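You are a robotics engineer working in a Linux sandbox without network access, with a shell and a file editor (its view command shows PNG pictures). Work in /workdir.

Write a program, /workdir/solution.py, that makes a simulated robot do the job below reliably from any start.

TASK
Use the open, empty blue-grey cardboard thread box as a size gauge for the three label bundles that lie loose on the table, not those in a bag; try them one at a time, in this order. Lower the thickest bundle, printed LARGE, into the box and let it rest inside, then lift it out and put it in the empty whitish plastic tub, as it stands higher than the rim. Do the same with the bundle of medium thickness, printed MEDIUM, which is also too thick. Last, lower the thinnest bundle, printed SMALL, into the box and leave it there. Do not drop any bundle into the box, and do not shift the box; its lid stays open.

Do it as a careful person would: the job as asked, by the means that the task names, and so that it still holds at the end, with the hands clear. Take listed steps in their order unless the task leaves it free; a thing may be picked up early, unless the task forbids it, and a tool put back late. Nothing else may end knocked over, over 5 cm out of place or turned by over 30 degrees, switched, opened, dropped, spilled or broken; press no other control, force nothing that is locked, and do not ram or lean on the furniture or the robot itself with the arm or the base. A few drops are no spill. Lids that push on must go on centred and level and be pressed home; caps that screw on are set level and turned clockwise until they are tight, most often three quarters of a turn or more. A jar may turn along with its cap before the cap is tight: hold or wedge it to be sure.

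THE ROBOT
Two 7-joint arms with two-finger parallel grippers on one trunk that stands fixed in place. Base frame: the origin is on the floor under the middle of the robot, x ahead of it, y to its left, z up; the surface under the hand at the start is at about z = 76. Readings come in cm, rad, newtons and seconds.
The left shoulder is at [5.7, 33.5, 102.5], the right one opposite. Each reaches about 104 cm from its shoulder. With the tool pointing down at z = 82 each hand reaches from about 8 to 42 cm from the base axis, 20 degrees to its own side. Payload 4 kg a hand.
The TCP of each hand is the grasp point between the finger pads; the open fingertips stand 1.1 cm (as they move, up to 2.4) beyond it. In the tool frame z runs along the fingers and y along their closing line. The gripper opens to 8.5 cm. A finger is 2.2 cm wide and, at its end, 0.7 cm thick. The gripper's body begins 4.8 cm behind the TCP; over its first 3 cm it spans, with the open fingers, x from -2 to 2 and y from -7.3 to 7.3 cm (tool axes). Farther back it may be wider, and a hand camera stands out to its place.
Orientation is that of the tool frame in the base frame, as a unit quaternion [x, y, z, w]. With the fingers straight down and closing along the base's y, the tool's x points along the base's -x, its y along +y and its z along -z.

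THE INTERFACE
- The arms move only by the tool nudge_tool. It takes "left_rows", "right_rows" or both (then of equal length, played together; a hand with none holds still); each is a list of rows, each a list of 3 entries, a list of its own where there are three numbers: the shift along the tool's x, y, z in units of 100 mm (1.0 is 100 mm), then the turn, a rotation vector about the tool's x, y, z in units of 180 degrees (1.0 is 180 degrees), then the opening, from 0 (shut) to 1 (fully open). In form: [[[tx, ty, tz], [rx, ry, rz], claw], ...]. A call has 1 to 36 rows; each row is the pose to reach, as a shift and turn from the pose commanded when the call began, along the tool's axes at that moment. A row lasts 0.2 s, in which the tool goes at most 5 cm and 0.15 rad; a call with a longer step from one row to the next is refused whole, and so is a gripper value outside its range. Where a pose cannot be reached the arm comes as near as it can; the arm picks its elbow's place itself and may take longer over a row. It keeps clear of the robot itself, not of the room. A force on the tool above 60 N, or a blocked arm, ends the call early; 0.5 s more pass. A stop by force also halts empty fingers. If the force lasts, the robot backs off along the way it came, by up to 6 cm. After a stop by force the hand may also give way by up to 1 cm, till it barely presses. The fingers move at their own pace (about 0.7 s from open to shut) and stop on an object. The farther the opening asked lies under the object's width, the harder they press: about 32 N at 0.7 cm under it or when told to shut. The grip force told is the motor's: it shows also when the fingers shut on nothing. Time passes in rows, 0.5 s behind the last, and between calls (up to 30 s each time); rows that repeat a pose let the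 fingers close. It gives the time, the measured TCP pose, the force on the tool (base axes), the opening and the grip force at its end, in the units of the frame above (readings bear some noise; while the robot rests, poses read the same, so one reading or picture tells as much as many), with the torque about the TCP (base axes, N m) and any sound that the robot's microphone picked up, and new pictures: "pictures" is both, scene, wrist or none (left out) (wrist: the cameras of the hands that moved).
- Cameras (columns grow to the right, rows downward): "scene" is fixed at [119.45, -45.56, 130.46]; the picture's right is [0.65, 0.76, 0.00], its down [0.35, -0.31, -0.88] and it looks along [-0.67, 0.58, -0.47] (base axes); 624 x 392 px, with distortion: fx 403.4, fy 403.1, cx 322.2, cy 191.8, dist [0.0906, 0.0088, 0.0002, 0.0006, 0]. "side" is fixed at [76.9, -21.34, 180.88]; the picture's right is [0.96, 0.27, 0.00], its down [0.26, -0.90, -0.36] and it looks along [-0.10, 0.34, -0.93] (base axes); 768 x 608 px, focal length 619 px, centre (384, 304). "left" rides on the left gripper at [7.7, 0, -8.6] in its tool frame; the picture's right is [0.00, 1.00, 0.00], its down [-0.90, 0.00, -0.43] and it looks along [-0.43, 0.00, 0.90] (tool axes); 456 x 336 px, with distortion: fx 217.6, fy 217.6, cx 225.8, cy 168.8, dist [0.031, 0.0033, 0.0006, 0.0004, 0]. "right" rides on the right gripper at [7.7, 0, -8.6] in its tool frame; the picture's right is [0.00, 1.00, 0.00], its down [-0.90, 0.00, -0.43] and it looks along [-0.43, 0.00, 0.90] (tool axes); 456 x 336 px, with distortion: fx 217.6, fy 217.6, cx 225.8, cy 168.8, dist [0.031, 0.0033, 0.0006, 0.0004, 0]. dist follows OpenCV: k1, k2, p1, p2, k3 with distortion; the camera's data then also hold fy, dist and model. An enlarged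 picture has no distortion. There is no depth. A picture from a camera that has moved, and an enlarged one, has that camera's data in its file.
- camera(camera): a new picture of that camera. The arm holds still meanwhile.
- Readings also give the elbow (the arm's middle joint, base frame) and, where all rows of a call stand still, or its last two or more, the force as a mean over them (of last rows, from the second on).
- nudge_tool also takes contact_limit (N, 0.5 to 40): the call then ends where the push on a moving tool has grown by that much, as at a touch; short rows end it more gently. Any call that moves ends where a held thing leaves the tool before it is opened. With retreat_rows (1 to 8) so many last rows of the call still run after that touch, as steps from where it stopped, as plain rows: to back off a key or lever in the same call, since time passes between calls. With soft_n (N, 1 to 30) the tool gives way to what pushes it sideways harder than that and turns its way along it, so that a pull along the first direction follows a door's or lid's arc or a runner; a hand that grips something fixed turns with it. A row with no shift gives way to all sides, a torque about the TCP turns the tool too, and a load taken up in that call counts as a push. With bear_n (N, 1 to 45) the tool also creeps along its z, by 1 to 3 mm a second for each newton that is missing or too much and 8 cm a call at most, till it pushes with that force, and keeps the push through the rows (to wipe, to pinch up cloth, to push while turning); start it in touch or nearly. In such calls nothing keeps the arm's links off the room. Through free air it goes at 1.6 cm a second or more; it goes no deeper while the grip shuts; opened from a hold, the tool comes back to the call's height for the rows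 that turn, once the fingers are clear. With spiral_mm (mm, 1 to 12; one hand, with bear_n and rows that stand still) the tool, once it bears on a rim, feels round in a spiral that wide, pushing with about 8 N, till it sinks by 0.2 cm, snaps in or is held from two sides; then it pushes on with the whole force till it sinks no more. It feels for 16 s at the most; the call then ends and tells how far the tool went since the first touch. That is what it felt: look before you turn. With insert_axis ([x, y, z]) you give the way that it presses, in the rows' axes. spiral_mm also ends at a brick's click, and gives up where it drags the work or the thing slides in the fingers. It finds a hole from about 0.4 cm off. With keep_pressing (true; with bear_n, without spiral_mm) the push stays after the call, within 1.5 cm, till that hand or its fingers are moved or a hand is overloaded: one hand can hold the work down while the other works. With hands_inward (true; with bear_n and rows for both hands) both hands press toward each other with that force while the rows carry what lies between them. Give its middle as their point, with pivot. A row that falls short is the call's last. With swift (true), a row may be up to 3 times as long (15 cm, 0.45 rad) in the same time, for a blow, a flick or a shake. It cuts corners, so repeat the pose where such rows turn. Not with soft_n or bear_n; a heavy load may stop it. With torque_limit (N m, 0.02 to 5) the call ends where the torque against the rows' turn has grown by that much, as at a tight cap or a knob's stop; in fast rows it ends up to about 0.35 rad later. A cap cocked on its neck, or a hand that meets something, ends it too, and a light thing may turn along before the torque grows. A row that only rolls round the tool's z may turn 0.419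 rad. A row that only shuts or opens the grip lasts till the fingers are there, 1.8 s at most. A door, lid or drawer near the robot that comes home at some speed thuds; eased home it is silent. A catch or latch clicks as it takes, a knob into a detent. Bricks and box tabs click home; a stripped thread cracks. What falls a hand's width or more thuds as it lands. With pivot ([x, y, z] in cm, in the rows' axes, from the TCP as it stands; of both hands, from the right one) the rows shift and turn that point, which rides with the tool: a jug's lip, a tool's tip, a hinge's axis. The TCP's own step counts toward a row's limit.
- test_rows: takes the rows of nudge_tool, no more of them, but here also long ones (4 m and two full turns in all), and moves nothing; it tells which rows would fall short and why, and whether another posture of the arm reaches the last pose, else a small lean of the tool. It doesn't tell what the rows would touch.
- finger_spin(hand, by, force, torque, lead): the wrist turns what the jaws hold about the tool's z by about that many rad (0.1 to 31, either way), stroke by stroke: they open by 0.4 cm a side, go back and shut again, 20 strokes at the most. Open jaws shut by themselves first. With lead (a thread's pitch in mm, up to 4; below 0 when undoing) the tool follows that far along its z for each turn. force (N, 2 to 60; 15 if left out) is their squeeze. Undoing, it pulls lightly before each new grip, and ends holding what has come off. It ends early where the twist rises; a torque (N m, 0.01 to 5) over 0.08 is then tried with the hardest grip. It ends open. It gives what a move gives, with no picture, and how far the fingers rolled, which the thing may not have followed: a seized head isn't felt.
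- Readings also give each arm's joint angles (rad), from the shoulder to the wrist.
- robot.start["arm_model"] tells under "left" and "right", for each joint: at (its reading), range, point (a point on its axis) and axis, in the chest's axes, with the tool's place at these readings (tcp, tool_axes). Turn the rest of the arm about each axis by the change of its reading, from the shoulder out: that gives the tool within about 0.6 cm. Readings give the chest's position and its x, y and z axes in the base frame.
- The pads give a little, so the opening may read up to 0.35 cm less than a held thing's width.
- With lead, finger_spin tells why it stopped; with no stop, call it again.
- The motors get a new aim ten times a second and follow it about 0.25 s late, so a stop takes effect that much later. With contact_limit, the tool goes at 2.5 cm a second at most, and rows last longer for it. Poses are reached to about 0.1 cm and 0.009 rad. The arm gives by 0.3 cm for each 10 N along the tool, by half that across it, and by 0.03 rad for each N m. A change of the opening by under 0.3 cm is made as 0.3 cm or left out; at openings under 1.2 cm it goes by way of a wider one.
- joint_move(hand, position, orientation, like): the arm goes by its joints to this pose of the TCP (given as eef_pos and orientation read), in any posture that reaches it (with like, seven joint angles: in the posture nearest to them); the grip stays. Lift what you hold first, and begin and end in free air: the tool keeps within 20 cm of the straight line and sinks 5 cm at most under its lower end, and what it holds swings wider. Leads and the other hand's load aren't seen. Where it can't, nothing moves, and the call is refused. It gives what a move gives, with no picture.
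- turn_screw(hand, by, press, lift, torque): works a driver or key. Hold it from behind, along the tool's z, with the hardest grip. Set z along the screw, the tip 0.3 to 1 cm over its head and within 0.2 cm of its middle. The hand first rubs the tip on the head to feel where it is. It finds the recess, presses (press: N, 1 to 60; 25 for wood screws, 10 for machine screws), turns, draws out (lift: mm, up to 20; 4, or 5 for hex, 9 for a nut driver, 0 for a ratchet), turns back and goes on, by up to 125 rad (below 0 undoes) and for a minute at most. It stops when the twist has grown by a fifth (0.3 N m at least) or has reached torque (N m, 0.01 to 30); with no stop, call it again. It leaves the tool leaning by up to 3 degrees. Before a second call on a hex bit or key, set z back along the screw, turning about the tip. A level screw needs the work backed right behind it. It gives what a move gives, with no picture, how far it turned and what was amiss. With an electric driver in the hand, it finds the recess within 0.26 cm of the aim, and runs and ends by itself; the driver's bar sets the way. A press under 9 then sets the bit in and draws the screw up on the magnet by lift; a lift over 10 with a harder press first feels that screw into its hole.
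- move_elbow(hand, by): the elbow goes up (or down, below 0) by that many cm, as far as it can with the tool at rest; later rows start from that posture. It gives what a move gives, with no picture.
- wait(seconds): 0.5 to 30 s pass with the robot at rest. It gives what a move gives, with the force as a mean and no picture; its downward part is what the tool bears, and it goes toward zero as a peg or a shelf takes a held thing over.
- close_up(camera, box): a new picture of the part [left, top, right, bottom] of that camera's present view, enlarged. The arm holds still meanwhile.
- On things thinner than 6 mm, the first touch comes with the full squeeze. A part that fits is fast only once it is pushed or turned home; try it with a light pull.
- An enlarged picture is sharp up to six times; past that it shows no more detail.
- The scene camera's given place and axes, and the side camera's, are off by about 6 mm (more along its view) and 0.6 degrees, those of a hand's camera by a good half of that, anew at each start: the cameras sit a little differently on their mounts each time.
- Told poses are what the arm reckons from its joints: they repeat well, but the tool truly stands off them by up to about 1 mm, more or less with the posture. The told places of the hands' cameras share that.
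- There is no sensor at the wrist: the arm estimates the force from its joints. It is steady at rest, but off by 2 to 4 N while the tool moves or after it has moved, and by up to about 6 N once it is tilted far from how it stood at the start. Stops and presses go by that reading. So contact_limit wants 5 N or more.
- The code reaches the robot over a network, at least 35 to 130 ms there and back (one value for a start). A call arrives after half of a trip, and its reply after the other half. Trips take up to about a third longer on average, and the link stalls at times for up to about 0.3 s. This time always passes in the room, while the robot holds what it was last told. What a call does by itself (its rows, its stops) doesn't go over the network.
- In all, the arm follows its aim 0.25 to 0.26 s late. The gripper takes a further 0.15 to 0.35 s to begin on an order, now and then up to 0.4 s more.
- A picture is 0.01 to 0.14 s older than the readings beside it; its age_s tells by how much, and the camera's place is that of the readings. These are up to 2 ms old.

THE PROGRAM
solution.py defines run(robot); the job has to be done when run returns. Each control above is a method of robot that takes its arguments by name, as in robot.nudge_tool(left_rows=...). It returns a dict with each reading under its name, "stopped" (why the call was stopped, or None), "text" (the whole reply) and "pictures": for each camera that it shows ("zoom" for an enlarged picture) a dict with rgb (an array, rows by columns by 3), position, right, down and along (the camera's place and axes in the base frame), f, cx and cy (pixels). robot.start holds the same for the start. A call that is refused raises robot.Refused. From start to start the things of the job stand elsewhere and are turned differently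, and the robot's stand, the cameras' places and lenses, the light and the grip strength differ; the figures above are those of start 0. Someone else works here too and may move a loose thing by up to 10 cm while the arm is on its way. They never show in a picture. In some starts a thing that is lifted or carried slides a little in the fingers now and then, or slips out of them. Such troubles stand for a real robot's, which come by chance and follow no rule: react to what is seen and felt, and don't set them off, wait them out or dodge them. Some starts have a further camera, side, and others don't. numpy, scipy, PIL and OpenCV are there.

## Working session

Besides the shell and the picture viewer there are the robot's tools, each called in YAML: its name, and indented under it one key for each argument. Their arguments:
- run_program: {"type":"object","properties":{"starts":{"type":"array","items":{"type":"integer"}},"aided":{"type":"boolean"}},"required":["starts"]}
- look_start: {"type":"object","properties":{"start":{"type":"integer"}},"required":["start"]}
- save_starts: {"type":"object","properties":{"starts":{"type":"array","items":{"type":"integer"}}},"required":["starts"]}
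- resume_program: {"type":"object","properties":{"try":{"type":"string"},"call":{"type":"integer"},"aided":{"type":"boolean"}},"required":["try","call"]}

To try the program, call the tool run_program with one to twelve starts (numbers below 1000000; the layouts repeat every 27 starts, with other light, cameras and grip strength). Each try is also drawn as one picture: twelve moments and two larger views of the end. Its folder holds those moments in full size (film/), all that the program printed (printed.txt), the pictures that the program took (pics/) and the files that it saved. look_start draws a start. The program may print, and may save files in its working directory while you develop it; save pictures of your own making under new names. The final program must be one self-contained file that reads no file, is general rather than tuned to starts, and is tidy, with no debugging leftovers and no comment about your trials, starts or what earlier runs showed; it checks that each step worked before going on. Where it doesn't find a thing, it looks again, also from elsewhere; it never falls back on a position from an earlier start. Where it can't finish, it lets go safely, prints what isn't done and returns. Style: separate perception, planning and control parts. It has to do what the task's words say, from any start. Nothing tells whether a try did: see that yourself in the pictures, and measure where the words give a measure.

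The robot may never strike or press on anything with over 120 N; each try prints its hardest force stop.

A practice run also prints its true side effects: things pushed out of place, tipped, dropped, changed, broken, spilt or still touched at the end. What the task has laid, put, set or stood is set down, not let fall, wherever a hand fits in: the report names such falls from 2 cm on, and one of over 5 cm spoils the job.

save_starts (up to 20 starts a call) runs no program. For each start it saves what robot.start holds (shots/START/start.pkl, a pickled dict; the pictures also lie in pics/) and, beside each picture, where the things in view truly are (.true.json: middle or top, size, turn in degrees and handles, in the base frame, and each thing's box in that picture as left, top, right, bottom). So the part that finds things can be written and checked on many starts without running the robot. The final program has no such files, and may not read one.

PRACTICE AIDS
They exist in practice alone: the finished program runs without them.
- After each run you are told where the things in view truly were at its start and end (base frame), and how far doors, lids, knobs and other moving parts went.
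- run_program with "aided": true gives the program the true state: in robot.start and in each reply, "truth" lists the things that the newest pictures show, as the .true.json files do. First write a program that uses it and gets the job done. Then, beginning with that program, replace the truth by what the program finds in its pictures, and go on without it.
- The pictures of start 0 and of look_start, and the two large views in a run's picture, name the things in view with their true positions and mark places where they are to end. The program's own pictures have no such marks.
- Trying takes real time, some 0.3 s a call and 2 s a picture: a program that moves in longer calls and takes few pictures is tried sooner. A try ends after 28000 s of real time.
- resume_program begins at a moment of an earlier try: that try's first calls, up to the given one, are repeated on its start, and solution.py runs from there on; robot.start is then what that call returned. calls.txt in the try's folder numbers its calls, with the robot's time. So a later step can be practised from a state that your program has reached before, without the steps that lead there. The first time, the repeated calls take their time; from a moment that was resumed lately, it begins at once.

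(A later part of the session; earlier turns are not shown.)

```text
truly, at the start (base frame, cm): bundle of 200 LARGE labels middle [58.8, -4.6, 77.6], turned -45.0 degrees; top thread box middle [76.6, -19.8, 82.4], turned -89.0 degrees; spare tub middle [84.2, 2.6, 81.9], turned -128.0 degrees; bundle of 150 MEDIUM labels middle [54.3, 9.5, 77.2], turned 77.0 degrees; bundle of 100 SMALL labels middle [42.9, 19.5, 76.8], turned 103.0 degrees; care label middle [45.6, -19.6, 78.1], its own corners [[42.7, -21.1, 77.5], [45.5, -22.9, 78.4], [48.5, -18.2, 78.6], [45.7, -16.3, 77.8]], 100% lying open; size label middle [46.8, -18.9, 78.2], its own corners [[43.9, -17.5, 77.3], [44.3, -21.0, 77.8], [49.7, -20.3, 79.0], [49.3, -16.8, 78.7]], 100% lying open; care label middle [47.2, -18.4, 78.0], its own corners [[50.2, -17.2, 78.5], [47.5, -15.1, 77.8], [44.1, -19.5, 77.6], [46.8, -21.6, 78.3]], 100% lying open; ribbon end of the tied rolls middle [32.5, -31.1, 83.7], its own corners [[37.2, -27.5, 82.7], [27.2, -29.4, 80.8], [26.7, -28.9, 84.2], [37.2, -27.5, 86.2]], 53% lying open; care label middle [44.9, -20.5, 77.9], its own corners [[44.2, -17.3, 77.5], [41.9, -19.8, 76.8], [45.6, -23.7, 78.4], [47.9, -21.2, 79.0]], 100% lying open; size label middle [44.4, -22.3, 78.1], its own corners [[41.5, -21.0, 77.1], [42.0, -24.5, 77.6], [47.3, -23.5, 79.0], [46.8, -20.1, 78.6]], 100% lying open; tied label rolls middle [31.7, -26.3, 81.6], turned -90.0 degrees; care label middle [44.6, -18.7, 77.4], its own corners [[47.6, -17.6, 78.1], [45.1, -15.4, 77.3], [41.5, -19.8, 76.7], [44.1, -22.0, 77.5]], 100% lying open; size label middle [44.8, -23.8, 78.3], its own corners [[46.2, -20.7, 78.3], [42.8, -21.4, 77.2], [43.5, -26.8, 78.6], [46.8, -26.1, 79.4]], 100% lying open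; size label middle [47.7, -24.8, 78.7], its own corners [[50.7, -26.1, 78.9], [50.1, -22.6, 78.4], [44.7, -23.7, 78.1], [45.3, -27.0, 78.8]], 100% lying open; care label middle [47.5, -24.8, 78.6], its own corners [[46.4, -27.9, 78.9], [49.8, -27.1, 79.1], [48.7, -21.7, 78.2], [45.3, -22.5, 78.0]], 100% lying open
truly, at the end (base frame, cm): bundle of 200 LARGE labels middle [85.7, 1.7, 78.0], turned -109.0 degrees; top thread box middle [76.8, -19.7, 82.4], turned -89.0 degrees; spare tub middle [84.2, 2.6, 81.9], turned -128.0 degrees; bundle of 150 MEDIUM labels middle [86.2, 1.8, 80.8], turned 69.0 degrees; bundle of 100 SMALL labels middle [76.5, -19.8, 82.4], turned -89.0 degrees; ribbon end of the tied rolls middle [32.5, -31.1, 83.7], its own corners [[37.2, -27.5, 82.7], [27.2, -29.4, 80.8], [26.7, -28.9, 84.2], [37.2, -27.5, 86.2]], 53% lying open; fourth label of the ribbon middle [43.1, -50.7, 80.9], its own corners [[40.9, -48.7, 80.1], [40.5, -52.2, 80.1], [45.3, -52.8, 80.3], [45.7, -49.3, 80.3]], 99% lying open; label tub middle [52.3, -44.2, 81.9], turned -90.0 degrees; concrete weight middle [43.2, 36.1, 78.6], turned -90.0 degrees; label roll middle [43.1, -50.7, 78.7], turned -97.0 degrees; care label middle [45.9, -32.8, 78.6], its own corners [[49.0, -32.1, 79.7], [46.5, -29.7, 79.5], [42.9, -33.5, 77.4], [45.4, -35.9, 77.7]], 100% lying open; size label middle [48.1, -35.2, 78.0], its own corners [[45.0, -36.2, 77.6], [47.8, -38.0, 76.4], [51.2, -34.1, 78.3], [48.5, -32.4, 79.9]], 100% lying open; brand label middle [43.3, -36.4, 77.1], its own corners [[40.2, -35.6, 76.3], [41.4, -38.9, 76.1], [46.4, -37.1, 77.9], [45.2, -33.9, 78.2]], 100% lying open; third label of the ribbon middle [45.2, -51.0, 77.8], its own corners [[45.8, -49.3, 80.3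], [45.3, -52.8, 80.3], [43.2, -52.5, 76.0], [43.7, -49.1, 76.0]], 54% lying open; brand label middle [41.8, -35.4, 76.8], its own corners [[43.6, -38.2, 76.9], [45.0, -35.1, 77.8], [40.1, -32.6, 76.7], [38.6, -35.7, 76.1]], 100% lying open; care label middle [49.4, -29.1, 79.4], its own corners [[51.0, -26.2, 79.1], [47.5, -26.3, 79.3], [47.7, -31.9, 79.8], [51.2, -31.8, 79.5]], 100% lying open
truly, parts that move: middle thread box lid turns from 0 (shut) to 150 (open) degrees: -0 at the start, -0 to -0 on the way, -0 at the end; top thread box lid turns from 0 (shut) to 150 (open) degrees: 150 at the start, 150 to 150 on the way, 150 at the end; bottom thread box lid turns from 0 (shut) to 150 (open) degrees: -0 at the start, -0 to -0 on the way, -0 at the end
LARGE rests in the box, its top 1.1 cm above the rim
LARGE lies in the tub
MEDIUM rests in the box, its top 0.3 cm above the rim
MEDIUM lies in the tub
SMALL rests in the box, its top 0.4 cm below the rim
Done: LARGE and MEDIUM are in the tub, SMALL is in the box

start 69: the program ran to its end; ended at 568 s after 333 calls; force stops 0; side effects: none; picture: runs/023_start69/film.png
truly, at the start (base frame, cm): bundle of 200 LARGE labels middle [65.4, -0.5, 77.6], turned -2.0 degrees; top thread box middle [76.6, -19.8, 82.4], turned -89.0 degrees; spare tub middle [79.7, 12.1, 81.9], turned 32.0 degrees; bundle of 150 MEDIUM labels middle [51.0, 24.2, 77.2], turned -132.0 degrees; bundle of 100 SMALL labels middle [35.3, 17.1, 76.8], turned 125.0 degrees; ribbon end of the tied rolls middle [32.5, -31.1, 83.7], its own corners [[37.2, -27.5, 82.7], [27.2, -29.4, 80.8], [26.7, -28.9, 84.2], [37.2, -27.5, 86.2]], 53% lying open; tied label rolls middle [31.7, -26.3, 81.6], turned -90.0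 degrees; concrete weight middle [43.2, 36.1, 78.6], turned -90.0 degrees; care label middle [45.6, -19.6, 78.1], its own corners [[42.7, -21.1, 77.5], [45.5, -22.9, 78.4], [48.5, -18.2, 78.6], [45.7, -16.3, 77.8]], 100% lying open; size label middle [44.4, -22.3, 78.1], its own corners [[41.5, -21.0, 77.1], [42.0, -24.5, 77.6], [47.3, -23.5, 79.0], [46.8, -20.1, 78.6]], 100% lying open; care label middle [44.9, -20.5, 77.9], its own corners [[44.2, -17.3, 77.5], [41.9, -19.8, 76.8], [45.6, -23.7, 78.4], [47.9, -21.2, 79.0]], 100% lying open; size label middle [46.8, -18.9, 78.2], its own corners [[43.9, -17.5, 77.3], [44.3, -21.0, 77.8], [49.7, -20.3, 79.0], [49.3, -16.8, 78.7]], 100% lying open; care label middle [44.6, -18.7, 77.4], its own corners [[47.6, -17.6, 78.1], [45.1, -15.4, 77.3], [41.5, -19.8, 76.7], [44.1, -22.0, 77.5]], 100% lying open; size label middle [44.8, -23.8, 78.3], its own corners [[46.2, -20.7, 78.3], [42.8, -21.4, 77.2], [43.5, -26.8, 78.6], [46.8, -26.1, 79.4]], 100% lying open; care label middle [47.2, -18.4, 78.0], its own corners [[50.2, -17.2, 78.5], [47.5, -15.1, 77.8], [44.1, -19.5, 77.6], [46.8, -21.6, 78.3]], 100% lying open; care label middle [44.9, -26.4, 78.5], its own corners [[42.2, -28.0, 77.5], [44.8, -29.7, 78.8], [47.7, -24.9, 79.4], [44.9, -23.2, 78.0]], 100% lying open
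truly, at the end (base frame, cm): bundle of 200 LARGE labels middle [80.5, 11.8, 78.0], turned -107.0 degrees; top thread box middle [76.7, -19.7, 82.4], turned -88.0 degrees; spare tub middle [79.7, 12.1, 81.9], turned 32.0 degrees; bundle of 150 MEDIUM labels middle [82.3, 11.3, 80.8], turned -106.0 degrees; bundle of 100 SMALL labels middle [76.5, -19.8, 82.4], turned 106.0 degrees; ribbon end of the tied rolls middle [32.5, -31.1, 83.7], its own corners [[37.2, -27.5, 82.7], [27.2, -29.4, 80.8], [26.7, -28.9, 84.2], [37.2, -27.5, 86.2]], 53% lying open; fourth label of the ribbon middle [43.1, -50.7, 80.9], its own corners [[40.9, -48.7, 80.1], [40.5, -52.2, 80.1], [45.3, -52.8, 80.3], [45.7, -49.3, 80.3]], 99% lying open; label tub middle [52.3, -44.2, 81.9], turned -90.0 degrees; concrete weight middle [43.2, 36.1, 78.6], turned -90.0 degrees; label roll middle [43.1, -50.7, 78.7], turned -97.0 degrees; care label middle [45.9, -32.8, 78.6], its own corners [[49.0, -32.1, 79.7], [46.5, -29.7, 79.5], [42.9, -33.5, 77.4], [45.4, -35.9, 77.7]], 100% lying open; size label middle [48.1, -35.2, 78.0], its own corners [[45.0, -36.2, 77.6], [47.8, -38.0, 76.4], [51.2, -34.1, 78.3], [48.5, -32.4, 79.9]], 100% lying open; brand label middle [43.3, -36.4, 77.1], its own corners [[40.2, -35.6, 76.3], [41.4, -38.9, 76.1], [46.4, -37.1, 77.9], [45.2, -33.9, 78.2]], 100% lying open; third label of the ribbon middle [45.2, -51.0, 77.8], its own corners [[45.8, -49.3, 80.3], [45.3, -52.8, 80.3], [43.2, -52.5, 76.0], [43.7, -49.1, 76.0]], 54% lying open; brand label middle [41.8, -35.4, 76.8], its own corners [[43.6, -38.2, 76.9], [45.0, -35.1, 77.8], [40.1, -32.6, 76.7], [38.6, -35.7, 76.1]], 100% lying open; care label middle [49.4, -29.1, 79.4], its own corners [[51.0, -26.2,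 79.1], [47.5, -26.3, 79.3], [47.7, -31.9, 79.8], [51.2, -31.8, 79.5]], 100% lying open
truly, parts that move: middle thread box lid turns from 0 (shut) to 150 (open) degrees: -0 at the start, -0 to -0 on the way, -0 at the end; top thread box lid turns from 0 (shut) to 150 (open) degrees: 150 at the start, 150 to 150 on the way, 150 at the end; bottom thread box lid turns from 0 (shut) to 150 (open) degrees: -0 at the start, -0 to -0 on the way, -0 at the end
LARGE rests in the box, its top 1.1 cm above the rim
LARGE lies in the tub
MEDIUM rests in the box, its top 0.4 cm above the rim
MEDIUM lies in the tub
SMALL no longer lies where it was seen
SMALL rests in the box, its top 0.5 cm below the rim
Done: LARGE and MEDIUM are in the tub, SMALL is in the box

start 71: the program ran to its end; ended at 501 s after 299 calls; force stops 0; side effects: none; picture: runs/023_start71/film.png
truly, at the start (base frame, cm): bundle of 200 LARGE labels middle [67.8, 13.1, 77.6], turned -131.0 degrees; top thread box middle [81.6, -19.8, 82.4], turned -89.0 degrees; spare tub middle [81.0, -3.6, 81.9], turned 146.0 degrees; bundle of 150 MEDIUM labels middle [50.6, -7.6, 77.2], turned 126.0 degrees; bundle of 100 SMALL labels middle [60.3, 17.8, 76.8], turned -167.0 degrees; ribbon end of the tied rolls middle [37.5, -31.1, 83.7], its own corners [[42.2, -27.5, 82.7], [32.2, -29.4, 80.8], [31.7, -28.9, 84.2], [42.2, -27.5, 86.2]], 53% lying open; tied label rolls middle [36.7, -26.3, 81.6], turned -90.0 degrees; concrete weight middle [48.2, 36.1, 78.6], turned -90.0 degrees; care label middle [49.6, -19.3, 77.7], its own corners [[46.7, -20.7, 76.8], [49.5, -22.6, 77.9], [52.5, -17.8, 78.5], [49.7, -16.0, 77.4]], 100% lying open; size label middle [48.2, -21.9, 77.4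], its own corners [[45.3, -21.0, 76.1], [46.1, -24.4, 76.7], [51.1, -22.8, 78.7], [50.3, -19.5, 78.1]], 100% lying open; care label middle [49.0, -20.2, 77.5], its own corners [[48.3, -17.1, 76.8], [46.1, -19.7, 76.1], [49.8, -23.4, 78.1], [52.0, -20.8, 78.9]], 100% lying open; size label middle [49.3, -23.6, 78.0], its own corners [[50.4, -20.4, 78.1], [47.2, -21.4, 76.6], [48.1, -26.6, 78.3], [51.3, -25.7, 79.5]], 100% lying open; size label middle [50.9, -18.6, 77.9], its own corners [[48.2, -17.2, 76.7], [48.4, -20.7, 77.3], [53.7, -20.0, 79.2], [53.4, -16.6, 78.7]], 100% lying open; care label middle [51.5, -18.1, 77.9], its own corners [[54.4, -16.9, 78.7], [51.9, -14.9, 77.5], [48.5, -19.3, 77.1], [51.0, -21.4, 78.3]], 100% lying open; care label middle [49.0, -18.5, 77.0], its own corners [[51.9, -17.4, 78.1], [49.5, -15.3, 76.6], [46.0, -19.7, 76.1], [48.6, -21.8, 77.2]], 100% lying open; care label middle [49.6, -26.2, 78.4], its own corners [[47.1, -28.0, 77.3], [49.7, -29.5, 78.9], [52.2, -24.5, 79.6], [49.6, -23.0, 77.8]], 100% lying open
truly, at the end (base frame, cm): bundle of 200 LARGE labels middle [83.4, -2.6, 78.0], turned -70.0 degrees; top thread box middle [81.8, -19.7, 82.4], turned -89.0 degrees; spare tub middle [81.0, -3.6, 81.9], turned 146.0 degrees; bundle of 150 MEDIUM labels middle [83.2, -2.7, 80.8], turned 112.0 degrees; bundle of 100 SMALL labels middle [81.7, -19.7, 82.4], turned 107.0 degrees; ribbon end of the tied rolls middle [37.5, -31.1, 83.7], its own corners [[42.2, -27.5, 82.7], [32.2, -29.4, 80.8], [31.7, -28.9, 84.2], [42.2, -27.5, 86.2]], 53% lying open; fourth label of the ribbon middle [48.1, -50.7, 80.9], its own corners [[45.9, -48.7, 80.1], [45.5, -52.2, 80.1], [50.3, -52.8, 80.3], [50.7, -49.3, 80.3]], 99% lying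 open; concrete weight middle [48.2, 36.1, 78.6], turned -90.0 degrees; tied label rolls middle [36.7, -26.3, 81.6], turned -90.0 degrees; label roll middle [48.1, -50.7, 78.7], turned -97.0 degrees; label tub middle [57.3, -44.2, 81.9], turned -90.0 degrees; care label middle [50.9, -32.9, 78.6], its own corners [[53.9, -32.1, 79.8], [51.3, -29.7, 79.5], [47.9, -33.6, 77.4], [50.4, -36.0, 77.7]], 100% lying open; brand label middle [47.9, -36.6, 77.0], its own corners [[44.8, -35.8, 76.3], [46.0, -39.1, 76.0], [51.0, -37.4, 77.8], [49.9, -34.1, 78.0]], 100% lying open; brand label middle [46.7, -35.5, 76.8], its own corners [[48.4, -38.3, 76.8], [49.9, -35.3, 77.7], [45.1, -32.6, 76.6], [43.5, -35.7, 76.1]], 100% lying open; brand label middle [46.5, -35.8, 76.6], its own corners [[49.4, -37.2, 77.1], [48.8, -33.8, 77.7], [43.5, -34.4, 76.1], [44.0, -37.8, 76.0]], 100% lying open; single cut label middle [37.5, -45.0, 76.0], its own corners [[36.4, -41.9, 76.0], [34.2, -44.6, 76.0], [38.6, -48.1, 76.1], [40.8, -45.3, 76.0]], 100% lying open
truly, parts that move: top thread box lid turns from 0 (shut) to 150 (open) degrees: 150 at the start, 150 to 150 on the way, 150 at the end; middle thread box lid turns from 0 (shut) to 150 (open) degrees: -0 at the start, -0 to -0 on the way, -0 at the end; bottom thread box lid turns from 0 (shut) to 150 (open) degrees: -0 at the start, -0 to -0 on the way, -0 at the end
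LARGE rests in the box, its top 1.1 cm above the rim
LARGE lies in the tub
MEDIUM no longer lies where it was seen
MEDIUM rests in the box, its top 0.3 cm above the rim
MEDIUM lies in the tub
SMALL rests in the box, its top 0.5 cm below the rim
Done: LARGE and MEDIUM are in the tub, SMALL is in the box

start 72: the program ran to its end; ended at 622 s after 362 calls; force stops 0; side effects: none; picture: runs/023_start72/film.png
truly, at the start (base frame, cm): bundle of 200 LARGE labels middle [69.5, 6.5, 77.6], turned 35.0 degrees; top thread box middle [76.6, -14.8, 82.4], turned -89.0 degrees; spare tub middle [73.3, 22.9, 81.9], turned 178.0 degrees; bundle of 150 MEDIUM labels middle [54.2, 29.7, 77.2], turned -111.0 degrees; bundle of 100 SMALL labels middle [33.1, 13.3, 76.8], turned -126.0 degrees; ribbon end of the tied rolls middle [32.5, -26.1, 83.7], its own corners [[37.2, -22.5, 82.7], [27.2, -24.4, 80.8], [26.7, -23.9, 84.2], [37.2, -22.5, 86.2]], 53% lying open; tied label rolls middle [31.7, -21.3, 81.6], turned -90.0 degrees; care label middle [45.6, -14.6, 78.1], its own corners [[42.7, -16.1, 77.5], [45.5, -17.9, 78.4], [48.5, -13.2, 78.6], [45.7, -11.3, 77.8]], 100% lying open; size label middle [46.8, -13.9, 78.2], its own corners [[43.9, -12.5, 77.3], [44.3, -16.0, 77.8], [49.7, -15.3, 79.0], [49.3, -11.8, 78.7]], 100% lying open; care label middle [44.9, -15.5, 77.9], its own corners [[44.2, -12.3, 77.5], [41.9, -14.8, 76.8], [45.6, -18.7, 78.4], [47.9, -16.2, 79.0]], 100% lying open; care label middle [47.2, -13.4, 78.0], its own corners [[50.2, -12.2, 78.5], [47.5, -10.1, 77.8], [44.1, -14.5, 77.6], [46.8, -16.6, 78.3]], 100% lying open; size label middle [44.4, -17.3, 78.1], its own corners [[41.5, -16.0, 77.1], [42.0, -19.5,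 77.6], [47.3, -18.5, 79.0], [46.8, -15.1, 78.6]], 100% lying open; care label middle [44.6, -13.7, 77.4], its own corners [[47.6, -12.6, 78.1], [45.1, -10.4, 77.3], [41.5, -14.8, 76.7], [44.1, -17.0, 77.5]], 100% lying open; size label middle [44.8, -18.8, 78.3], its own corners [[46.2, -15.7, 78.3], [42.8, -16.4, 77.2], [43.5, -21.8, 78.6], [46.8, -21.1, 79.4]], 100% lying open; concrete weight middle [43.2, 41.1, 78.6], turned -90.0 degrees; care label middle [46.5, -11.9, 76.9], its own corners [[47.7, -14.8, 78.0], [49.7, -12.2, 76.8], [45.2, -8.9, 76.1], [43.2, -11.6, 77.0]], 100% lying open
truly, at the end (base frame, cm): bundle of 200 LARGE labels middle [73.4, 22.8, 78.0], turned 80.0 degrees; top thread box middle [76.7, -14.7, 82.4], turned -89.0 degrees; spare tub middle [73.3, 22.9, 81.9], turned 178.0 degrees; bundle of 150 MEDIUM labels middle [73.3, 22.8, 80.8], turned -99.0 degrees; bundle of 100 SMALL labels middle [76.8, -14.7, 82.4], turned 91.0 degrees; fourth label of the ribbon middle [43.1, -45.7, 80.9], its own corners [[41.0, -43.7, 80.1], [40.5, -47.2, 80.1], [45.3, -47.8, 80.3], [45.7, -44.3, 80.3]], 99% lying open; label tub middle [52.3, -39.2, 81.9], turned -90.0 degrees; concrete weight middle [43.2, 41.1, 78.6], turned -90.0 degrees; label roll middle [43.1, -45.7, 78.7], turned -97.0 degrees; ribbon end of the tied rolls middle [32.5, -26.1, 83.7], its own corners [[37.2, -22.5, 82.7], [27.2, -24.4, 80.8], [26.7, -23.9, 84.2], [37.2, -22.5, 86.2]], 53% lying open; third label of the ribbon middle [45.2, -46.0, 77.8], its own corners [[45.8, -44.3, 80.3], [45.4, -47.8, 80.3], [43.2, -47.5, 76.0], [43.7, -44.1, 76.0]], 54% lying open; second label of the ribbon middle [40.6, -45.4, 76.0], its own corners [[43.6, -44.1, 76.0], [43.2, -47.5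, 76.0], [37.6, -46.8, 76.0], [38.0, -43.4, 76.0]], 100% lying open; size label middle [49.7, -40.1, 76.5], its own corners [[50.2, -36.9, 76.6], [47.0, -38.2, 76.5], [49.2, -43.4, 76.5], [52.4, -42.0, 76.5]], 100% lying open; care label middle [45.9, -27.8, 78.6], its own corners [[49.0, -27.1, 79.7], [46.5, -24.7, 79.5], [42.9, -28.5, 77.4], [45.4, -30.9, 77.7]], 100% lying open; brand label middle [43.3, -31.4, 77.1], its own corners [[40.2, -30.6, 76.3], [41.4, -33.9, 76.1], [46.4, -32.1, 77.9], [45.2, -28.9, 78.2]], 100% lying open; size label middle [48.1, -30.2, 78.0], its own corners [[45.0, -31.2, 77.6], [47.8, -33.0, 76.4], [51.2, -29.1, 78.3], [48.5, -27.4, 79.9]], 100% lying open
truly, parts that move: top thread box lid turns from 0 (shut) to 150 (open) degrees: 150 at the start, 150 to 150 on the way, 150 at the end; middle thread box lid turns from 0 (shut) to 150 (open) degrees: -0 at the start, -0 to -0 on the way, -0 at the end; bottom thread box lid turns from 0 (shut) to 150 (open) degrees: -0 at the start, -0 to -0 on the way, -0 at the end
LARGE rests in the box, its top 1.1 cm above the rim
LARGE lies in the tub
MEDIUM no longer lies where it was seen
MEDIUM rests in the box, its top 0.3 cm above the rim
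MEDIUM lies in the tub
SMALL rests in the box, its top 0.5 cm below the rim
Done: LARGE and MEDIUM are in the tub, SMALL is in the box

start 74: the program ran to its end; ended at 363 s after 228 calls; force stops 0; side effects: none; picture: runs/023_start74/film.png
truly, at the start (base frame, cm): bundle of 200 LARGE labels middle [54.7, 9.9, 77.6], turned 159.0 degrees; top thread box middle [76.6, -19.8, 82.4], turned -89.0 degrees; spare tub middle [76.4, 3.1, 81.9], turned -81.0 degrees; bundle of 150 MEDIUM labels middle [62.1, -1.7, 77.2], turned -59.0 degrees; bundle of 100 SMALL labels middle [35.3, 7.5, 76.8], turned 72.0 degrees; ribbon end of the tied rolls middle [32.5, -31.1, 83.7], its own corners [[37.2, -27.5, 82.7], [27.2, -29.4, 80.8], [26.7, -28.9, 84.2], [37.2, -27.5, 86.2]], 53% lying open; tied label rolls middle [31.7, -26.3, 81.6], turned -90.0 degrees; care label middle [47.5, -27.7, 79.5], its own corners [[50.3, -25.9, 79.4], [47.1, -24.4, 79.4], [44.7, -29.4, 79.6], [47.9, -30.9, 79.7]], 100% lying open; care label middle [44.9, -26.4, 78.5], its own corners [[42.2, -28.0, 77.5], [44.8, -29.7, 78.8], [47.7, -24.9, 79.4], [44.9, -23.2, 78.0]], 100% lying open; size label middle [44.8, -23.8, 78.3], its own corners [[46.2, -20.7, 78.3], [42.8, -21.4, 77.2], [43.5, -26.8, 78.6], [46.8, -26.1, 79.4]], 100% lying open; size label middle [44.4, -22.3, 78.1], its own corners [[41.5, -21.0, 77.1], [42.0, -24.5, 77.6], [47.3, -23.5, 79.0], [46.8, -20.1, 78.6]], 100% lying open; size label middle [47.7, -24.8, 78.7], its own corners [[50.7, -26.1, 78.9], [50.1, -22.6, 78.4], [44.7, -23.7, 78.1], [45.3, -27.0, 78.8]], 100% lying open; care label middle [47.5, -24.8, 78.6], its own corners [[46.4, -27.9, 78.9], [49.8, -27.1, 79.1], [48.7, -21.7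, 78.2], [45.3, -22.5, 78.0]], 100% lying open; care label middle [45.6, -19.6, 78.1], its own corners [[42.7, -21.1, 77.5], [45.5, -22.9, 78.4], [48.5, -18.2, 78.6], [45.7, -16.3, 77.8]], 100% lying open; care label middle [44.9, -20.5, 77.9], its own corners [[44.2, -17.3, 77.5], [41.9, -19.8, 76.8], [45.6, -23.7, 78.4], [47.9, -21.2, 79.0]], 100% lying open; care label middle [49.4, -29.1, 79.4], its own corners [[51.0, -26.2, 79.1], [47.5, -26.3, 79.3], [47.7, -31.9, 79.8], [51.2, -31.8, 79.5]], 100% lying open
truly, at the end (base frame, cm): bundle of 200 LARGE labels middle [78.2, 3.9, 78.0], turned 116.0 degrees; top thread box middle [76.7, -19.8, 82.4], turned -88.0 degrees; spare tub middle [76.4, 3.1, 81.9], turned -81.0 degrees; bundle of 150 MEDIUM labels middle [78.5, 4.1, 80.8], turned -63.0 degrees; bundle of 100 SMALL labels middle [76.6, -19.8, 82.4], turned -89.0 degrees; ribbon end of the tied rolls middle [32.5, -31.1, 83.7], its own corners [[37.2, -27.5, 82.7], [27.2, -29.4, 80.8], [26.7, -28.9, 84.2], [37.2, -27.5, 86.2]], 53% lying open; fourth label of the ribbon middle [43.1, -50.7, 80.9], its own corners [[40.9, -48.7, 80.1], [40.5, -52.2, 80.1], [45.3, -52.8, 80.3], [45.7, -49.3, 80.3]], 99% lying open; label tub middle [52.3, -44.2, 81.9], turned -90.0 degrees; concrete weight middle [43.2, 36.1, 78.6], turned -90.0 degrees; label roll middle [43.1, -50.7, 78.7], turned -97.0 degrees; care label middle [45.9, -32.8, 78.6], its own corners [[49.0, -32.1, 79.7], [46.5, -29.7, 79.5], [42.9, -33.5, 77.4], [45.4, -35.9, 77.7]], 100% lying open; size label middle [48.1, -35.2, 78.0], its own corners [[45.0, -36.2, 77.6], [47.8, -38.0, 76.4], [51.2, -34.1, 78.3], [48.5, -32.4, 79.9]], 100% lying open; brand label middle [43.3, -36.4, 77.1], its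 own corners [[40.2, -35.6, 76.3], [41.4, -38.9, 76.1], [46.4, -37.1, 77.9], [45.2, -33.9, 78.2]], 100% lying open; third label of the ribbon middle [45.2, -51.0, 77.8], its own corners [[45.8, -49.3, 80.3], [45.3, -52.8, 80.3], [43.2, -52.5, 76.0], [43.7, -49.1, 76.0]], 54% lying open; brand label middle [41.8, -35.4, 76.8], its own corners [[43.6, -38.2, 76.9], [45.0, -35.1, 77.8], [40.1, -32.6, 76.7], [38.6, -35.7, 76.1]], 100% lying open; care label middle [49.4, -29.1, 79.4], its own corners [[51.0, -26.2, 79.1], [47.5, -26.3, 79.3], [47.7, -31.9, 79.8], [51.2, -31.8, 79.5]], 100% lying open
truly, parts that move: middle thread box lid turns from 0 (shut) to 150 (open) degrees: -0 at the start, -0 to -0 on the way, -0 at the end; top thread box lid turns from 0 (shut) to 150 (open) degrees: 150 at the start, 150 to 150 on the way, 150 at the end; bottom thread box lid turns from 0 (shut) to 150 (open) degrees: -0 at the start, -0 to -0 on the way, -0 at the end
LARGE rests in the box, its top 1.1 cm above the rim
LARGE lies in the tub
MEDIUM rests in the box, its top 0.3 cm above the rim
MEDIUM lies in the tub
SMALL rests in the box, its top 0.5 cm below the rim
Done: LARGE and MEDIUM are in the tub, SMALL is in the box

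start 84: the program ran to its end; ended at 481 s after 274 calls; force stops 0; side effects: none; picture: runs/023_start84/film.png
truly, at the start (base frame, cm): bundle of 200 LARGE labels middle [55.2, -1.4, 77.6], turned -119.0 degrees; top thread box middle [81.6, -14.7, 82.4], turned -89.0 degrees; spare tub middle [92.4, 13.3, 81.9], turned -105.0 degrees; bundle of 150 MEDIUM labels middle [44.8, 14.8, 77.2], turned -102.0 degrees; bundle of 100 SMALL labels middle [36.1, -5.7, 76.8], turned -172.0 degrees; ribbon end of the tied rolls middle [37.5, -26.1, 83.7], its own corners [[42.2, -22.5, 82.7], [32.2, -24.4, 80.8], [31.7, -23.9, 84.2], [42.2, -22.5, 86.2]], 53% lying open; tied label rolls middle [36.7, -21.3, 81.6], turned -90.0 degrees; care label middle [52.5, -22.7, 79.5], its own corners [[55.3, -20.9, 79.4], [52.1, -19.4, 79.4], [49.7, -24.4, 79.6], [52.9, -25.9, 79.7]], 100% lying open; care label middle [49.9, -21.4, 78.5], its own corners [[47.2, -23.0, 77.5], [49.8, -24.7, 78.8], [52.7, -19.9, 79.4], [49.9, -18.2, 78.0]], 100% lying open; size label middle [49.8, -18.8, 78.3], its own corners [[51.2, -15.7, 78.3], [47.8, -16.4, 77.2], [48.5, -21.8, 78.6], [51.8, -21.1, 79.4]], 100% lying open; care label middle [49.3, -24.1, 78.1], its own corners [[46.8, -22.2, 77.1], [46.6, -25.7, 77.0], [51.8, -26.0, 79.1], [52.1, -22.5, 79.2]], 100% lying open; size label middle [49.4, -17.3, 78.1], its own corners [[46.5, -16.0, 77.1], [47.0, -19.5, 77.6], [52.3, -18.5, 79.0], [51.8, -15.1, 78.6]], 100% lying open; size label middle [52.7, -19.8, 78.7], its own corners [[55.7, -21.0, 78.9], [55.1, -17.6, 78.4], [49.7, -18.7, 78.1], [50.3, -22.0, 78.8]], 100% lying open; care label middle [54.4, -24.1, 79.4], its own corners [[56.0, -21.2, 79.1],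 [52.5, -21.3, 79.3], [52.7, -26.9, 79.8], [56.2, -26.8, 79.5]], 100% lying open; care label middle [50.9, -27.8, 78.6], its own corners [[54.0, -27.1, 79.7], [51.5, -24.7, 79.5], [48.0, -28.5, 77.4], [50.4, -30.9, 77.7]], 100% lying open; care label middle [49.9, -15.5, 77.9], its own corners [[49.2, -12.3, 77.5], [46.9, -14.8, 76.8], [50.6, -18.7, 78.4], [53.0, -16.2, 79.0]], 100% lying open
truly, at the end (base frame, cm): bundle of 200 LARGE labels middle [95.1, 12.8, 78.0], turned -97.0 degrees; top thread box middle [81.7, -14.7, 82.4], turned -88.0 degrees; spare tub middle [92.4, 13.3, 81.9], turned -105.0 degrees; bundle of 150 MEDIUM labels middle [95.4, 12.4, 80.8], turned 73.0 degrees; bundle of 100 SMALL labels middle [81.8, -14.8, 82.4], turned 92.0 degrees; fourth label of the ribbon middle [48.1, -45.7, 80.9], its own corners [[46.0, -43.7, 80.1], [45.5, -47.2, 80.1], [50.3, -47.8, 80.3], [50.8, -44.3, 80.3]], 99% lying open; ribbon end of the tied rolls middle [37.5, -26.1, 83.7], its own corners [[42.2, -22.5, 82.7], [32.2, -24.4, 80.8], [31.7, -23.9, 84.2], [42.2, -22.5, 86.2]], 53% lying open; label roll middle [48.1, -45.7, 78.7], turned -97.0 degrees; concrete weight middle [48.2, 41.1, 78.6], turned -90.0 degrees; label tub middle [57.3, -39.2, 81.9], turned -90.0 degrees; third label of the ribbon middle [50.2, -46.0, 77.8], its own corners [[50.8, -44.3, 80.3], [50.4, -47.8, 80.3], [48.2, -47.5, 76.0], [48.7, -44.1, 76.0]], 54% lying open; end label of the ribbon middle [40.0, -44.7, 76.0], its own corners [[43.0, -43.4, 76.0], [42.6, -46.8, 76.0], [37.0, -46.1, 76.0], [37.4, -42.7, 76.0]], 100% lying open; single cut label middle [37.5, -40.0, 76.0], its own corners [[36.4, -36.9, 76.0], [34.2, -39.6, 76.0], [38.6, -43.1, 76.1], [40.8, -40.3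, 76.0]], 100% lying open; second label of the ribbon middle [45.6, -45.4, 76.0], its own corners [[48.6, -44.1, 76.0], [48.2, -47.5, 76.0], [42.6, -46.8, 76.0], [43.1, -43.4, 76.0]], 100% lying open; brand label middle [48.3, -31.4, 77.1], its own corners [[45.2, -30.6, 76.3], [46.4, -33.9, 76.1], [51.4, -32.1, 77.9], [50.2, -28.9, 78.2]], 100% lying open; care label middle [50.9, -27.8, 78.6], its own corners [[54.0, -27.1, 79.7], [51.5, -24.7, 79.5], [48.0, -28.5, 77.4], [50.4, -30.9, 77.7]], 100% lying open
truly, parts that move: top thread box lid turns from 0 (shut) to 150 (open) degrees: 150 at the start, 150 to 150 on the way, 150 at the end; middle thread box lid turns from 0 (shut) to 150 (open) degrees: -0 at the start, -0 to -0 on the way, -0 at the end; bottom thread box lid turns from 0 (shut) to 150 (open) degrees: -0 at the start, -0 to -0 on the way, -0 at the end
LARGE rests in the box, its top 1.1 cm above the rim
LARGE lies in the tub
MEDIUM rests in the box, its top 0.3 cm above the rim
MEDIUM lies in the tub
SMALL no longer lies where it was seen
SMALL rests in the box, its top 0.4 cm below the rim
Done: LARGE and MEDIUM are in the tub, SMALL is in the box

start 109: the program ran to its end; ended at 471 s after 283 calls; force stops 0; side effects: none; picture: runs/023_start109/film.png
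truly, at the start (base frame, cm): bundle of 200 LARGE labels middle [68.9, -3.4, 77.6], turned -25.0 degrees; top thread box middle [81.6, -24.8, 82.4], turned -89.0 degrees; spare tub middle [87.4, 6.4, 81.9], turned 126.0 degrees; bundle of 150 MEDIUM labels middle [52.4, -6.9, 77.2], turned -83.0 degrees; bundle of 100 SMALL labels middle [58.9, 11.0, 76.8], turned -149.0 degrees; ribbon end of the tied rolls middle [37.5, -36.1, 83.7], its own corners [[42.2, -32.5, 82.7], [32.2, -34.4, 80.8], [31.7, -33.9, 84.2], [42.2, -32.5, 86.2]], 53% lying open; tied label rolls middle [36.7, -31.3, 81.6], turned -90.0 degrees; care label middle [50.6, -24.6, 78.1], its own corners [[47.7, -26.1, 77.5], [50.5, -27.9, 78.4], [53.5, -23.2, 78.6], [50.7, -21.3, 77.8]], 100% lying open; size label middle [49.4, -27.3, 78.1], its own corners [[46.5, -26.1, 77.1], [47.0, -29.5, 77.6], [52.3, -28.5, 79.0], [51.8, -25.1, 78.6]], 100% lying open; care label middle [49.9, -25.5, 77.9], its own corners [[49.2, -22.3, 77.5], [46.9, -24.8, 76.8], [50.5, -28.7, 78.4], [52.9, -26.2, 79.0]], 100% lying open; size label middle [51.8, -23.9, 78.2], its own corners [[48.9, -22.5, 77.3], [49.3, -26.0, 77.8], [54.7, -25.3, 79.0], [54.3, -21.8, 78.7]], 100% lying open; care label middle [52.2, -23.4, 78.0], its own corners [[55.2, -22.2, 78.5], [52.5, -20.1, 77.8], [49.1, -24.5, 77.6], [51.8, -26.7, 78.3]], 100% lying open; size label middle [49.8, -28.8, 78.3], its own corners [[51.2, -25.7, 78.3], [47.8, -26.4, 77.2], [48.5, -31.8, 78.6], [51.8, -31.1, 79.4]], 100% lying open; care label middle [49.6, -23.7, 77.4], its own corners [[52.6, -22.6, 78.1], [50.1, -20.4, 77.3], [46.5, -24.8, 76.7], [49.1, -27.0, 77.5]], 100% lying open; care label middle [49.9, -31.4, 78.5], its own corners [[47.2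, -33.0, 77.5], [49.8, -34.7, 78.8], [52.7, -29.9, 79.4], [49.9, -28.2, 78.0]], 100% lying open; size label middle [52.7, -29.8, 78.7], its own corners [[55.7, -31.1, 78.9], [55.1, -27.6, 78.4], [49.7, -28.7, 78.1], [50.3, -32.0, 78.8]], 100% lying open
truly, at the end (base frame, cm): bundle of 200 LARGE labels middle [89.9, 5.6, 78.0], turned -107.0 degrees; top thread box middle [81.7, -24.7, 82.4], turned -89.0 degrees; spare tub middle [87.4, 6.4, 81.9], turned 126.0 degrees; bundle of 150 MEDIUM labels middle [90.0, 5.6, 80.8], turned -109.0 degrees; bundle of 100 SMALL labels middle [81.6, -24.5, 82.4], turned 92.0 degrees; ribbon end of the tied rolls middle [37.5, -36.1, 83.7], its own corners [[42.2, -32.5, 82.7], [32.2, -34.4, 80.8], [31.7, -33.9, 84.2], [42.2, -32.5, 86.2]], 53% lying open; tied label rolls middle [36.7, -31.3, 81.6], turned -90.0 degrees; fourth label of the ribbon middle [48.1, -55.7, 80.9], its own corners [[45.9, -53.7, 80.1], [45.5, -57.2, 80.1], [50.3, -57.8, 80.3], [50.7, -54.3, 80.3]], 99% lying open; care label middle [50.9, -37.8, 78.6], its own corners [[54.0, -37.1, 79.7], [51.5, -34.7, 79.5], [47.9, -38.5, 77.4], [50.4, -40.9, 77.7]], 100% lying open; brand label middle [46.6, -36.8, 77.3], its own corners [[43.6, -35.8, 76.3], [44.4, -39.2, 76.6], [49.5, -37.8, 78.6], [48.7, -34.5, 78.0]], 100% lying open; brand label middle [48.3, -41.4, 77.1], its own corners [[45.2, -40.6, 76.3], [46.4, -43.9, 76.1], [51.4, -42.2, 77.9], [50.2, -38.9, 78.2]], 100% lying open; care label middle [52.5, -32.7, 79.5], its own corners [[55.3, -30.9, 79.4], [52.1, -29.4, 79.4], [49.7, -34.4, 79.6], [52.9, -35.9, 79.7]], 100% lying open; care label middle [49.3, -34.1, 78.1], its own corners [[46.8, -32.2, 77.1], [46.6, -35.7, 77.0], [51.8, -36.0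, 79.1], [52.1, -32.5, 79.2]], 100% lying open; brand label middle [46.8, -40.4, 76.8], its own corners [[48.6, -43.2, 76.9], [50.0, -40.1, 77.8], [45.1, -37.6, 76.7], [43.6, -40.7, 76.1]], 100% lying open; label tub middle [57.3, -49.2, 81.9], turned -90.0 degrees; brand label middle [46.6, -40.7, 76.7], its own corners [[49.5, -42.0, 77.2], [48.9, -38.7, 77.8], [43.6, -39.3, 76.1], [44.1, -42.8, 76.0]], 100% lying open
truly, parts that move: top thread box lid turns from 0 (shut) to 150 (open) degrees: 150 at the start, 150 to 150 on the way, 150 at the end; middle thread box lid turns from 0 (shut) to 150 (open) degrees: -0 at the start, -0 to -0 on the way, -0 at the end; bottom thread box lid turns from 0 (shut) to 150 (open) degrees: -0 at the start, -0 to -0 on the way, -0 at the end
LARGE rests in the box, its top 1.1 cm above the rim
LARGE lies in the tub
MEDIUM no longer lies where it was seen
MEDIUM rests in the box, its top 0.4 cm above the rim
MEDIUM lies in the tub
SMALL rests in the box, its top 0.5 cm below the rim
Done: LARGE and MEDIUM are in the tub, SMALL is in the box
```

```bash
cd /workdir && cmp solution.py v/final_3.py && echo same && ls runs | tail -15 && ls runs/023_start78 && cat runs/023_start78/printed.txt && cat runs/023_start78/calls.txt
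```

```text
same
022_start73
022_start82
022_start85
023_start109
023_start67
023_start68
023_start69
023_start70
023_start71
023_start72
023_start74
023_start78
023_start84
023_start89
023_start92
calls.txt
film
film.png
pics
printed.txt
solution.py
LARGE rests in the box, its top 1.2 cm above the rim
LARGE lies in the tub
the left hand touched something on its way down
MEDIUM rests in the box, its top 0.3 cm above the rim
MEDIUM lies in the tub
SMALL rests in the box, its top 0.5 cm below the rim
Done: LARGE and MEDIUM are in the tub, SMALL is in the box
1 6.2 s nudge_tool
2 9.6 s nudge_tool
3 10.7 s wait
4 10.8 s camera
5 15.4 s nudge_tool
6 16.5 s wait
7 16.6 s camera
8 19.2 s nudge_tool
9 20.3 s wait
10 20.4 s camera
11 22.7 s nudge_tool
12 23.8 s wait
13 23.9 s camera
14 27.5 s nudge_tool
15 28.6 s wait
16 28.7 s camera
17 34.3 s nudge_tool
18 38.9 s nudge_tool
19 40.0 s wait
20 40.1 s camera
21 44.8 s nudge_tool
22 45.9 s wait
23 46.0 s camera
24 48.6 s nudge_tool
25 49.7 s wait
26 49.8 s camera
27 52.0 s nudge_tool
28 53.1 s wait
29 53.2 s camera
30 56.8 s nudge_tool
31 57.9 s wait
32 58.0 s camera
33 66.2 s nudge_tool
34 67.3 s wait
35 67.4 s camera
36 69.0 s nudge_tool
37 70.1 s wait
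38 70.2 s camera
39 71.8 s nudge_tool
40 72.9 s wait
41 73.0 s camera
42 78.9 s nudge_tool
43 80.0 s wait
44 80.1 s camera
45 81.5 s nudge_tool
46 82.6 s wait
47 82.7 s camera
48 84.2 s nudge_tool
49 85.2 s wait
50 85.4 s camera
51 87.5 s nudge_tool
52 89.3 s nudge_tool
53 93.9 s nudge_tool
54 95.0 s wait
55 95.1 s camera
56 98.3 s nudge_tool
57 99.7 s nudge_tool
58 101.1 s nudge_tool
59 103.2 s nudge_tool
60 105.6 s nudge_tool
61 111.6 s nudge_tool
62 116.7 s nudge_tool
63 117.9 s nudge_tool
64 119.1 s nudge_tool
65 120.7 s nudge_tool
66 122.9 s nudge_tool
67 124.0 s wait
68 124.1 s camera
69 126.0 s nudge_tool
70 127.1 s wait
71 127.2 s camera
72 129.2 s nudge_tool
73 130.3 s wait
74 130.4 s camera
75 133.4 s nudge_tool
76 134.5 s wait
77 134.6 s camera
78 136.1 s nudge_tool
79 137.2 s wait
80 137.3 s camera
81 138.8 s nudge_tool
82 139.9 s wait
83 140.0 s camera
84 141.3 s nudge_tool
85 144.7 s nudge_tool
86 149.9 s nudge_tool
87 151.0 s wait
88 151.1 s camera
89 154.3 s nudge_tool
90 155.7 s nudge_tool
91 157.1 s nudge_tool
92 159.2 s nudge_tool
93 162.6 s nudge_tool
94 165.6 s nudge_tool
95 166.7 s wait
96 166.8 s camera
97 172.7 s nudge_tool
98 173.9 s nudge_tool
99 175.2 s nudge_tool
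100 177.8 s wait
101 179.7 s nudge_tool
102 180.8 s wait
103 180.9 s camera
104 182.4 s nudge_tool
105 183.5 s wait
106 183.6 s camera
107 185.2 s nudge_tool
108 186.3 s wait
109 186.4 s camera
110 190.0 s nudge_tool
111 191.9 s nudge_tool
112 193.0 s wait
113 193.1 s camera
114 196.3 s nudge_tool
115 197.5 s nudge_tool
116 198.9 s nudge_tool
117 200.3 s nudge_tool
118 203.7 s nudge_tool
119 209.8 s nudge_tool
120 214.6 s nudge_tool
121 215.8 s nudge_tool
122 217.0 s nudge_tool
123 218.7 s nudge_tool
124 222.9 s nudge_tool
125 226.9 s nudge_tool
126 228.0 s wait
127 228.1 s camera
128 230.0 s nudge_tool
129 231.1 s wait
130 231.2 s camera
131 232.9 s nudge_tool
132 234.0 s wait
133 234.1 s camera
134 236.2 s nudge_tool
135 238.8 s nudge_tool
136 243.2 s nudge_tool
137 244.3 s wait
138 244.4 s camera
139 247.6 s nudge_tool
140 249.0 s nudge_tool
141 250.4 s nudge_tool
142 252.5 s nudge_tool
143 255.1 s nudge_tool
144 256.1 s nudge_tool
145 257.2 s wait
146 257.3 s camera
147 258.3 s nudge_tool
148 261.1 s nudge_tool
149 262.2 s wait
150 262.3 s camera
151 270.1 s nudge_tool
152 272.7 s nudge_tool
153 273.9 s nudge_tool
154 275.7 s nudge_tool
155 277.3 s nudge_tool
156 278.4 s wait
157 278.5 s camera
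158 280.0 s nudge_tool
159 281.1 s wait
160 281.2 s camera
161 282.6 s nudge_tool
162 283.7 s wait
163 283.8 s camera
164 291.6 s nudge_tool
165 292.7 s wait
166 292.8 s camera
167 294.4 s nudge_tool
168 295.5 s wait
169 295.6 s camera
170 296.6 s nudge_tool
171 299.0 s nudge_tool
172 300.1 s wait
173 300.2 s camera
174 302.9 s nudge_tool
175 305.3 s nudge_tool
176 311.3 s nudge_tool
177 312.4 s wait
178 312.5 s camera
179 315.7 s nudge_tool
180 316.9 s nudge_tool
181 318.3 s nudge_tool
182 320.4 s nudge_tool
183 322.2 s nudge_tool
184 327.0 s nudge_tool
185 328.4 s nudge_tool
186 330.4 s nudge_tool
187 335.6 s nudge_tool
188 336.8 s nudge_tool
189 338.0 s nudge_tool
190 341.9 s nudge_tool
191 346.4 s nudge_tool
192 347.5 s wait
193 347.6 s camera
194 349.5 s nudge_tool
195 350.6 s wait
196 350.7 s camera
197 352.7 s nudge_tool
198 353.8 s wait
199 353.9 s camera
200 356.8 s nudge_tool
201 357.9 s wait
202 358.0 s camera
203 359.5 s nudge_tool
204 360.6 s wait
205 360.7 s camera
206 362.2 s nudge_tool
207 363.3 s wait
208 363.4 s camera
209 364.6 s nudge_tool
210 367.7 s nudge_tool
211 371.3 s nudge_tool
212 372.4 s wait
213 372.5 s camera
214 375.7 s nudge_tool
215 376.9 s nudge_tool
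216 378.3 s nudge_tool
217 380.3 s nudge_tool
218 385.7 s nudge_tool
219 388.7 s nudge_tool
220 389.8 s wait
221 389.9 s camera
222 396.1 s nudge_tool
223 397.3 s nudge_tool
224 398.5 s nudge_tool
225 401.1 s wait
226 402.9 s nudge_tool
227 404.0 s wait
228 404.1 s camera
229 405.6 s nudge_tool
230 406.7 s wait
231 406.8 s camera
232 408.2 s nudge_tool
233 409.3 s wait
234 409.4 s camera
235 412.5 s nudge_tool
236 415.1 s nudge_tool
237 416.2 s wait
238 416.3 s camera
239 419.5 s nudge_tool
240 421.4 s nudge_tool
241 422.8 s nudge_tool
242 424.3 s nudge_tool
243 429.7 s nudge_tool
244 435.8 s nudge_tool
245 441.1 s nudge_tool
246 442.3 s nudge_tool
247 443.5 s nudge_tool
248 448.8 s nudge_tool
249 451.6 s nudge_tool
250 452.7 s wait
251 452.8 s camera
252 454.6 s nudge_tool
253 455.7 s wait
254 455.8 s camera
255 457.7 s nudge_tool
256 458.8 s wait
257 458.9 s camera
258 461.8 s nudge_tool
259 462.9 s wait
260 463.0 s camera
261 465.2 s nudge_tool
262 466.3 s wait
263 466.4 s camera
264 467.8 s nudge_tool
265 468.9 s wait
266 469.0 s camera
267 471.0 s nudge_tool
268 473.6 s nudge_tool
269 477.4 s nudge_tool
270 478.5 s wait
271 478.6 s camera
272 481.8 s nudge_tool
273 483.2 s nudge_tool
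274 484.6 s nudge_tool
275 486.8 s nudge_tool
276 490.0 s nudge_tool
277 491.4 s nudge_tool
278 492.5 s wait
279 492.6 s camera
280 495.4 s nudge_tool
281 496.5 s wait
282 496.6 s camera
283 504.4 s nudge_tool
284 505.8 s nudge_tool
285 507.2 s nudge_tool
286 509.0 s nudge_tool
287 510.6 s nudge_tool
288 511.7 s wait
289 511.8 s camera
290 513.2 s nudge_tool
291 514.3 s wait
292 514.4 s camera
293 516.0 s nudge_tool
294 517.1 s wait
295 517.2 s camera
296 521.2 s nudge_tool
297 524.8 s nudge_tool
298 525.9 s wait
299 526.0 s camera
300 527.9 s nudge_tool
301 529.0 s wait
302 529.0 s camera
303 530.9 s nudge_tool
304 532.0 s wait
305 532.1 s camera
306 533.5 s nudge_tool
307 535.5 s nudge_tool
308 536.6 s wait
309 536.7 s camera
310 540.1 s nudge_tool
311 541.5 s nudge_tool
312 542.9 s nudge_tool
313 544.8 s nudge_tool
314 549.4 s nudge_tool
315 551.8 s nudge_tool
316 552.9 s wait
317 553.0 s camera
318 558.4 s nudge_tool
319 559.6 s nudge_tool
320 560.8 s nudge_tool
321 563.4 s wait
322 565.2 s nudge_tool
323 566.3 s wait
324 566.4 s camera
325 567.9 s nudge_tool
326 569.0 s wait
327 569.1 s camera
328 570.5 s nudge_tool
329 571.6 s wait
330 571.7 s camera
331 576.6 s nudge_tool
```

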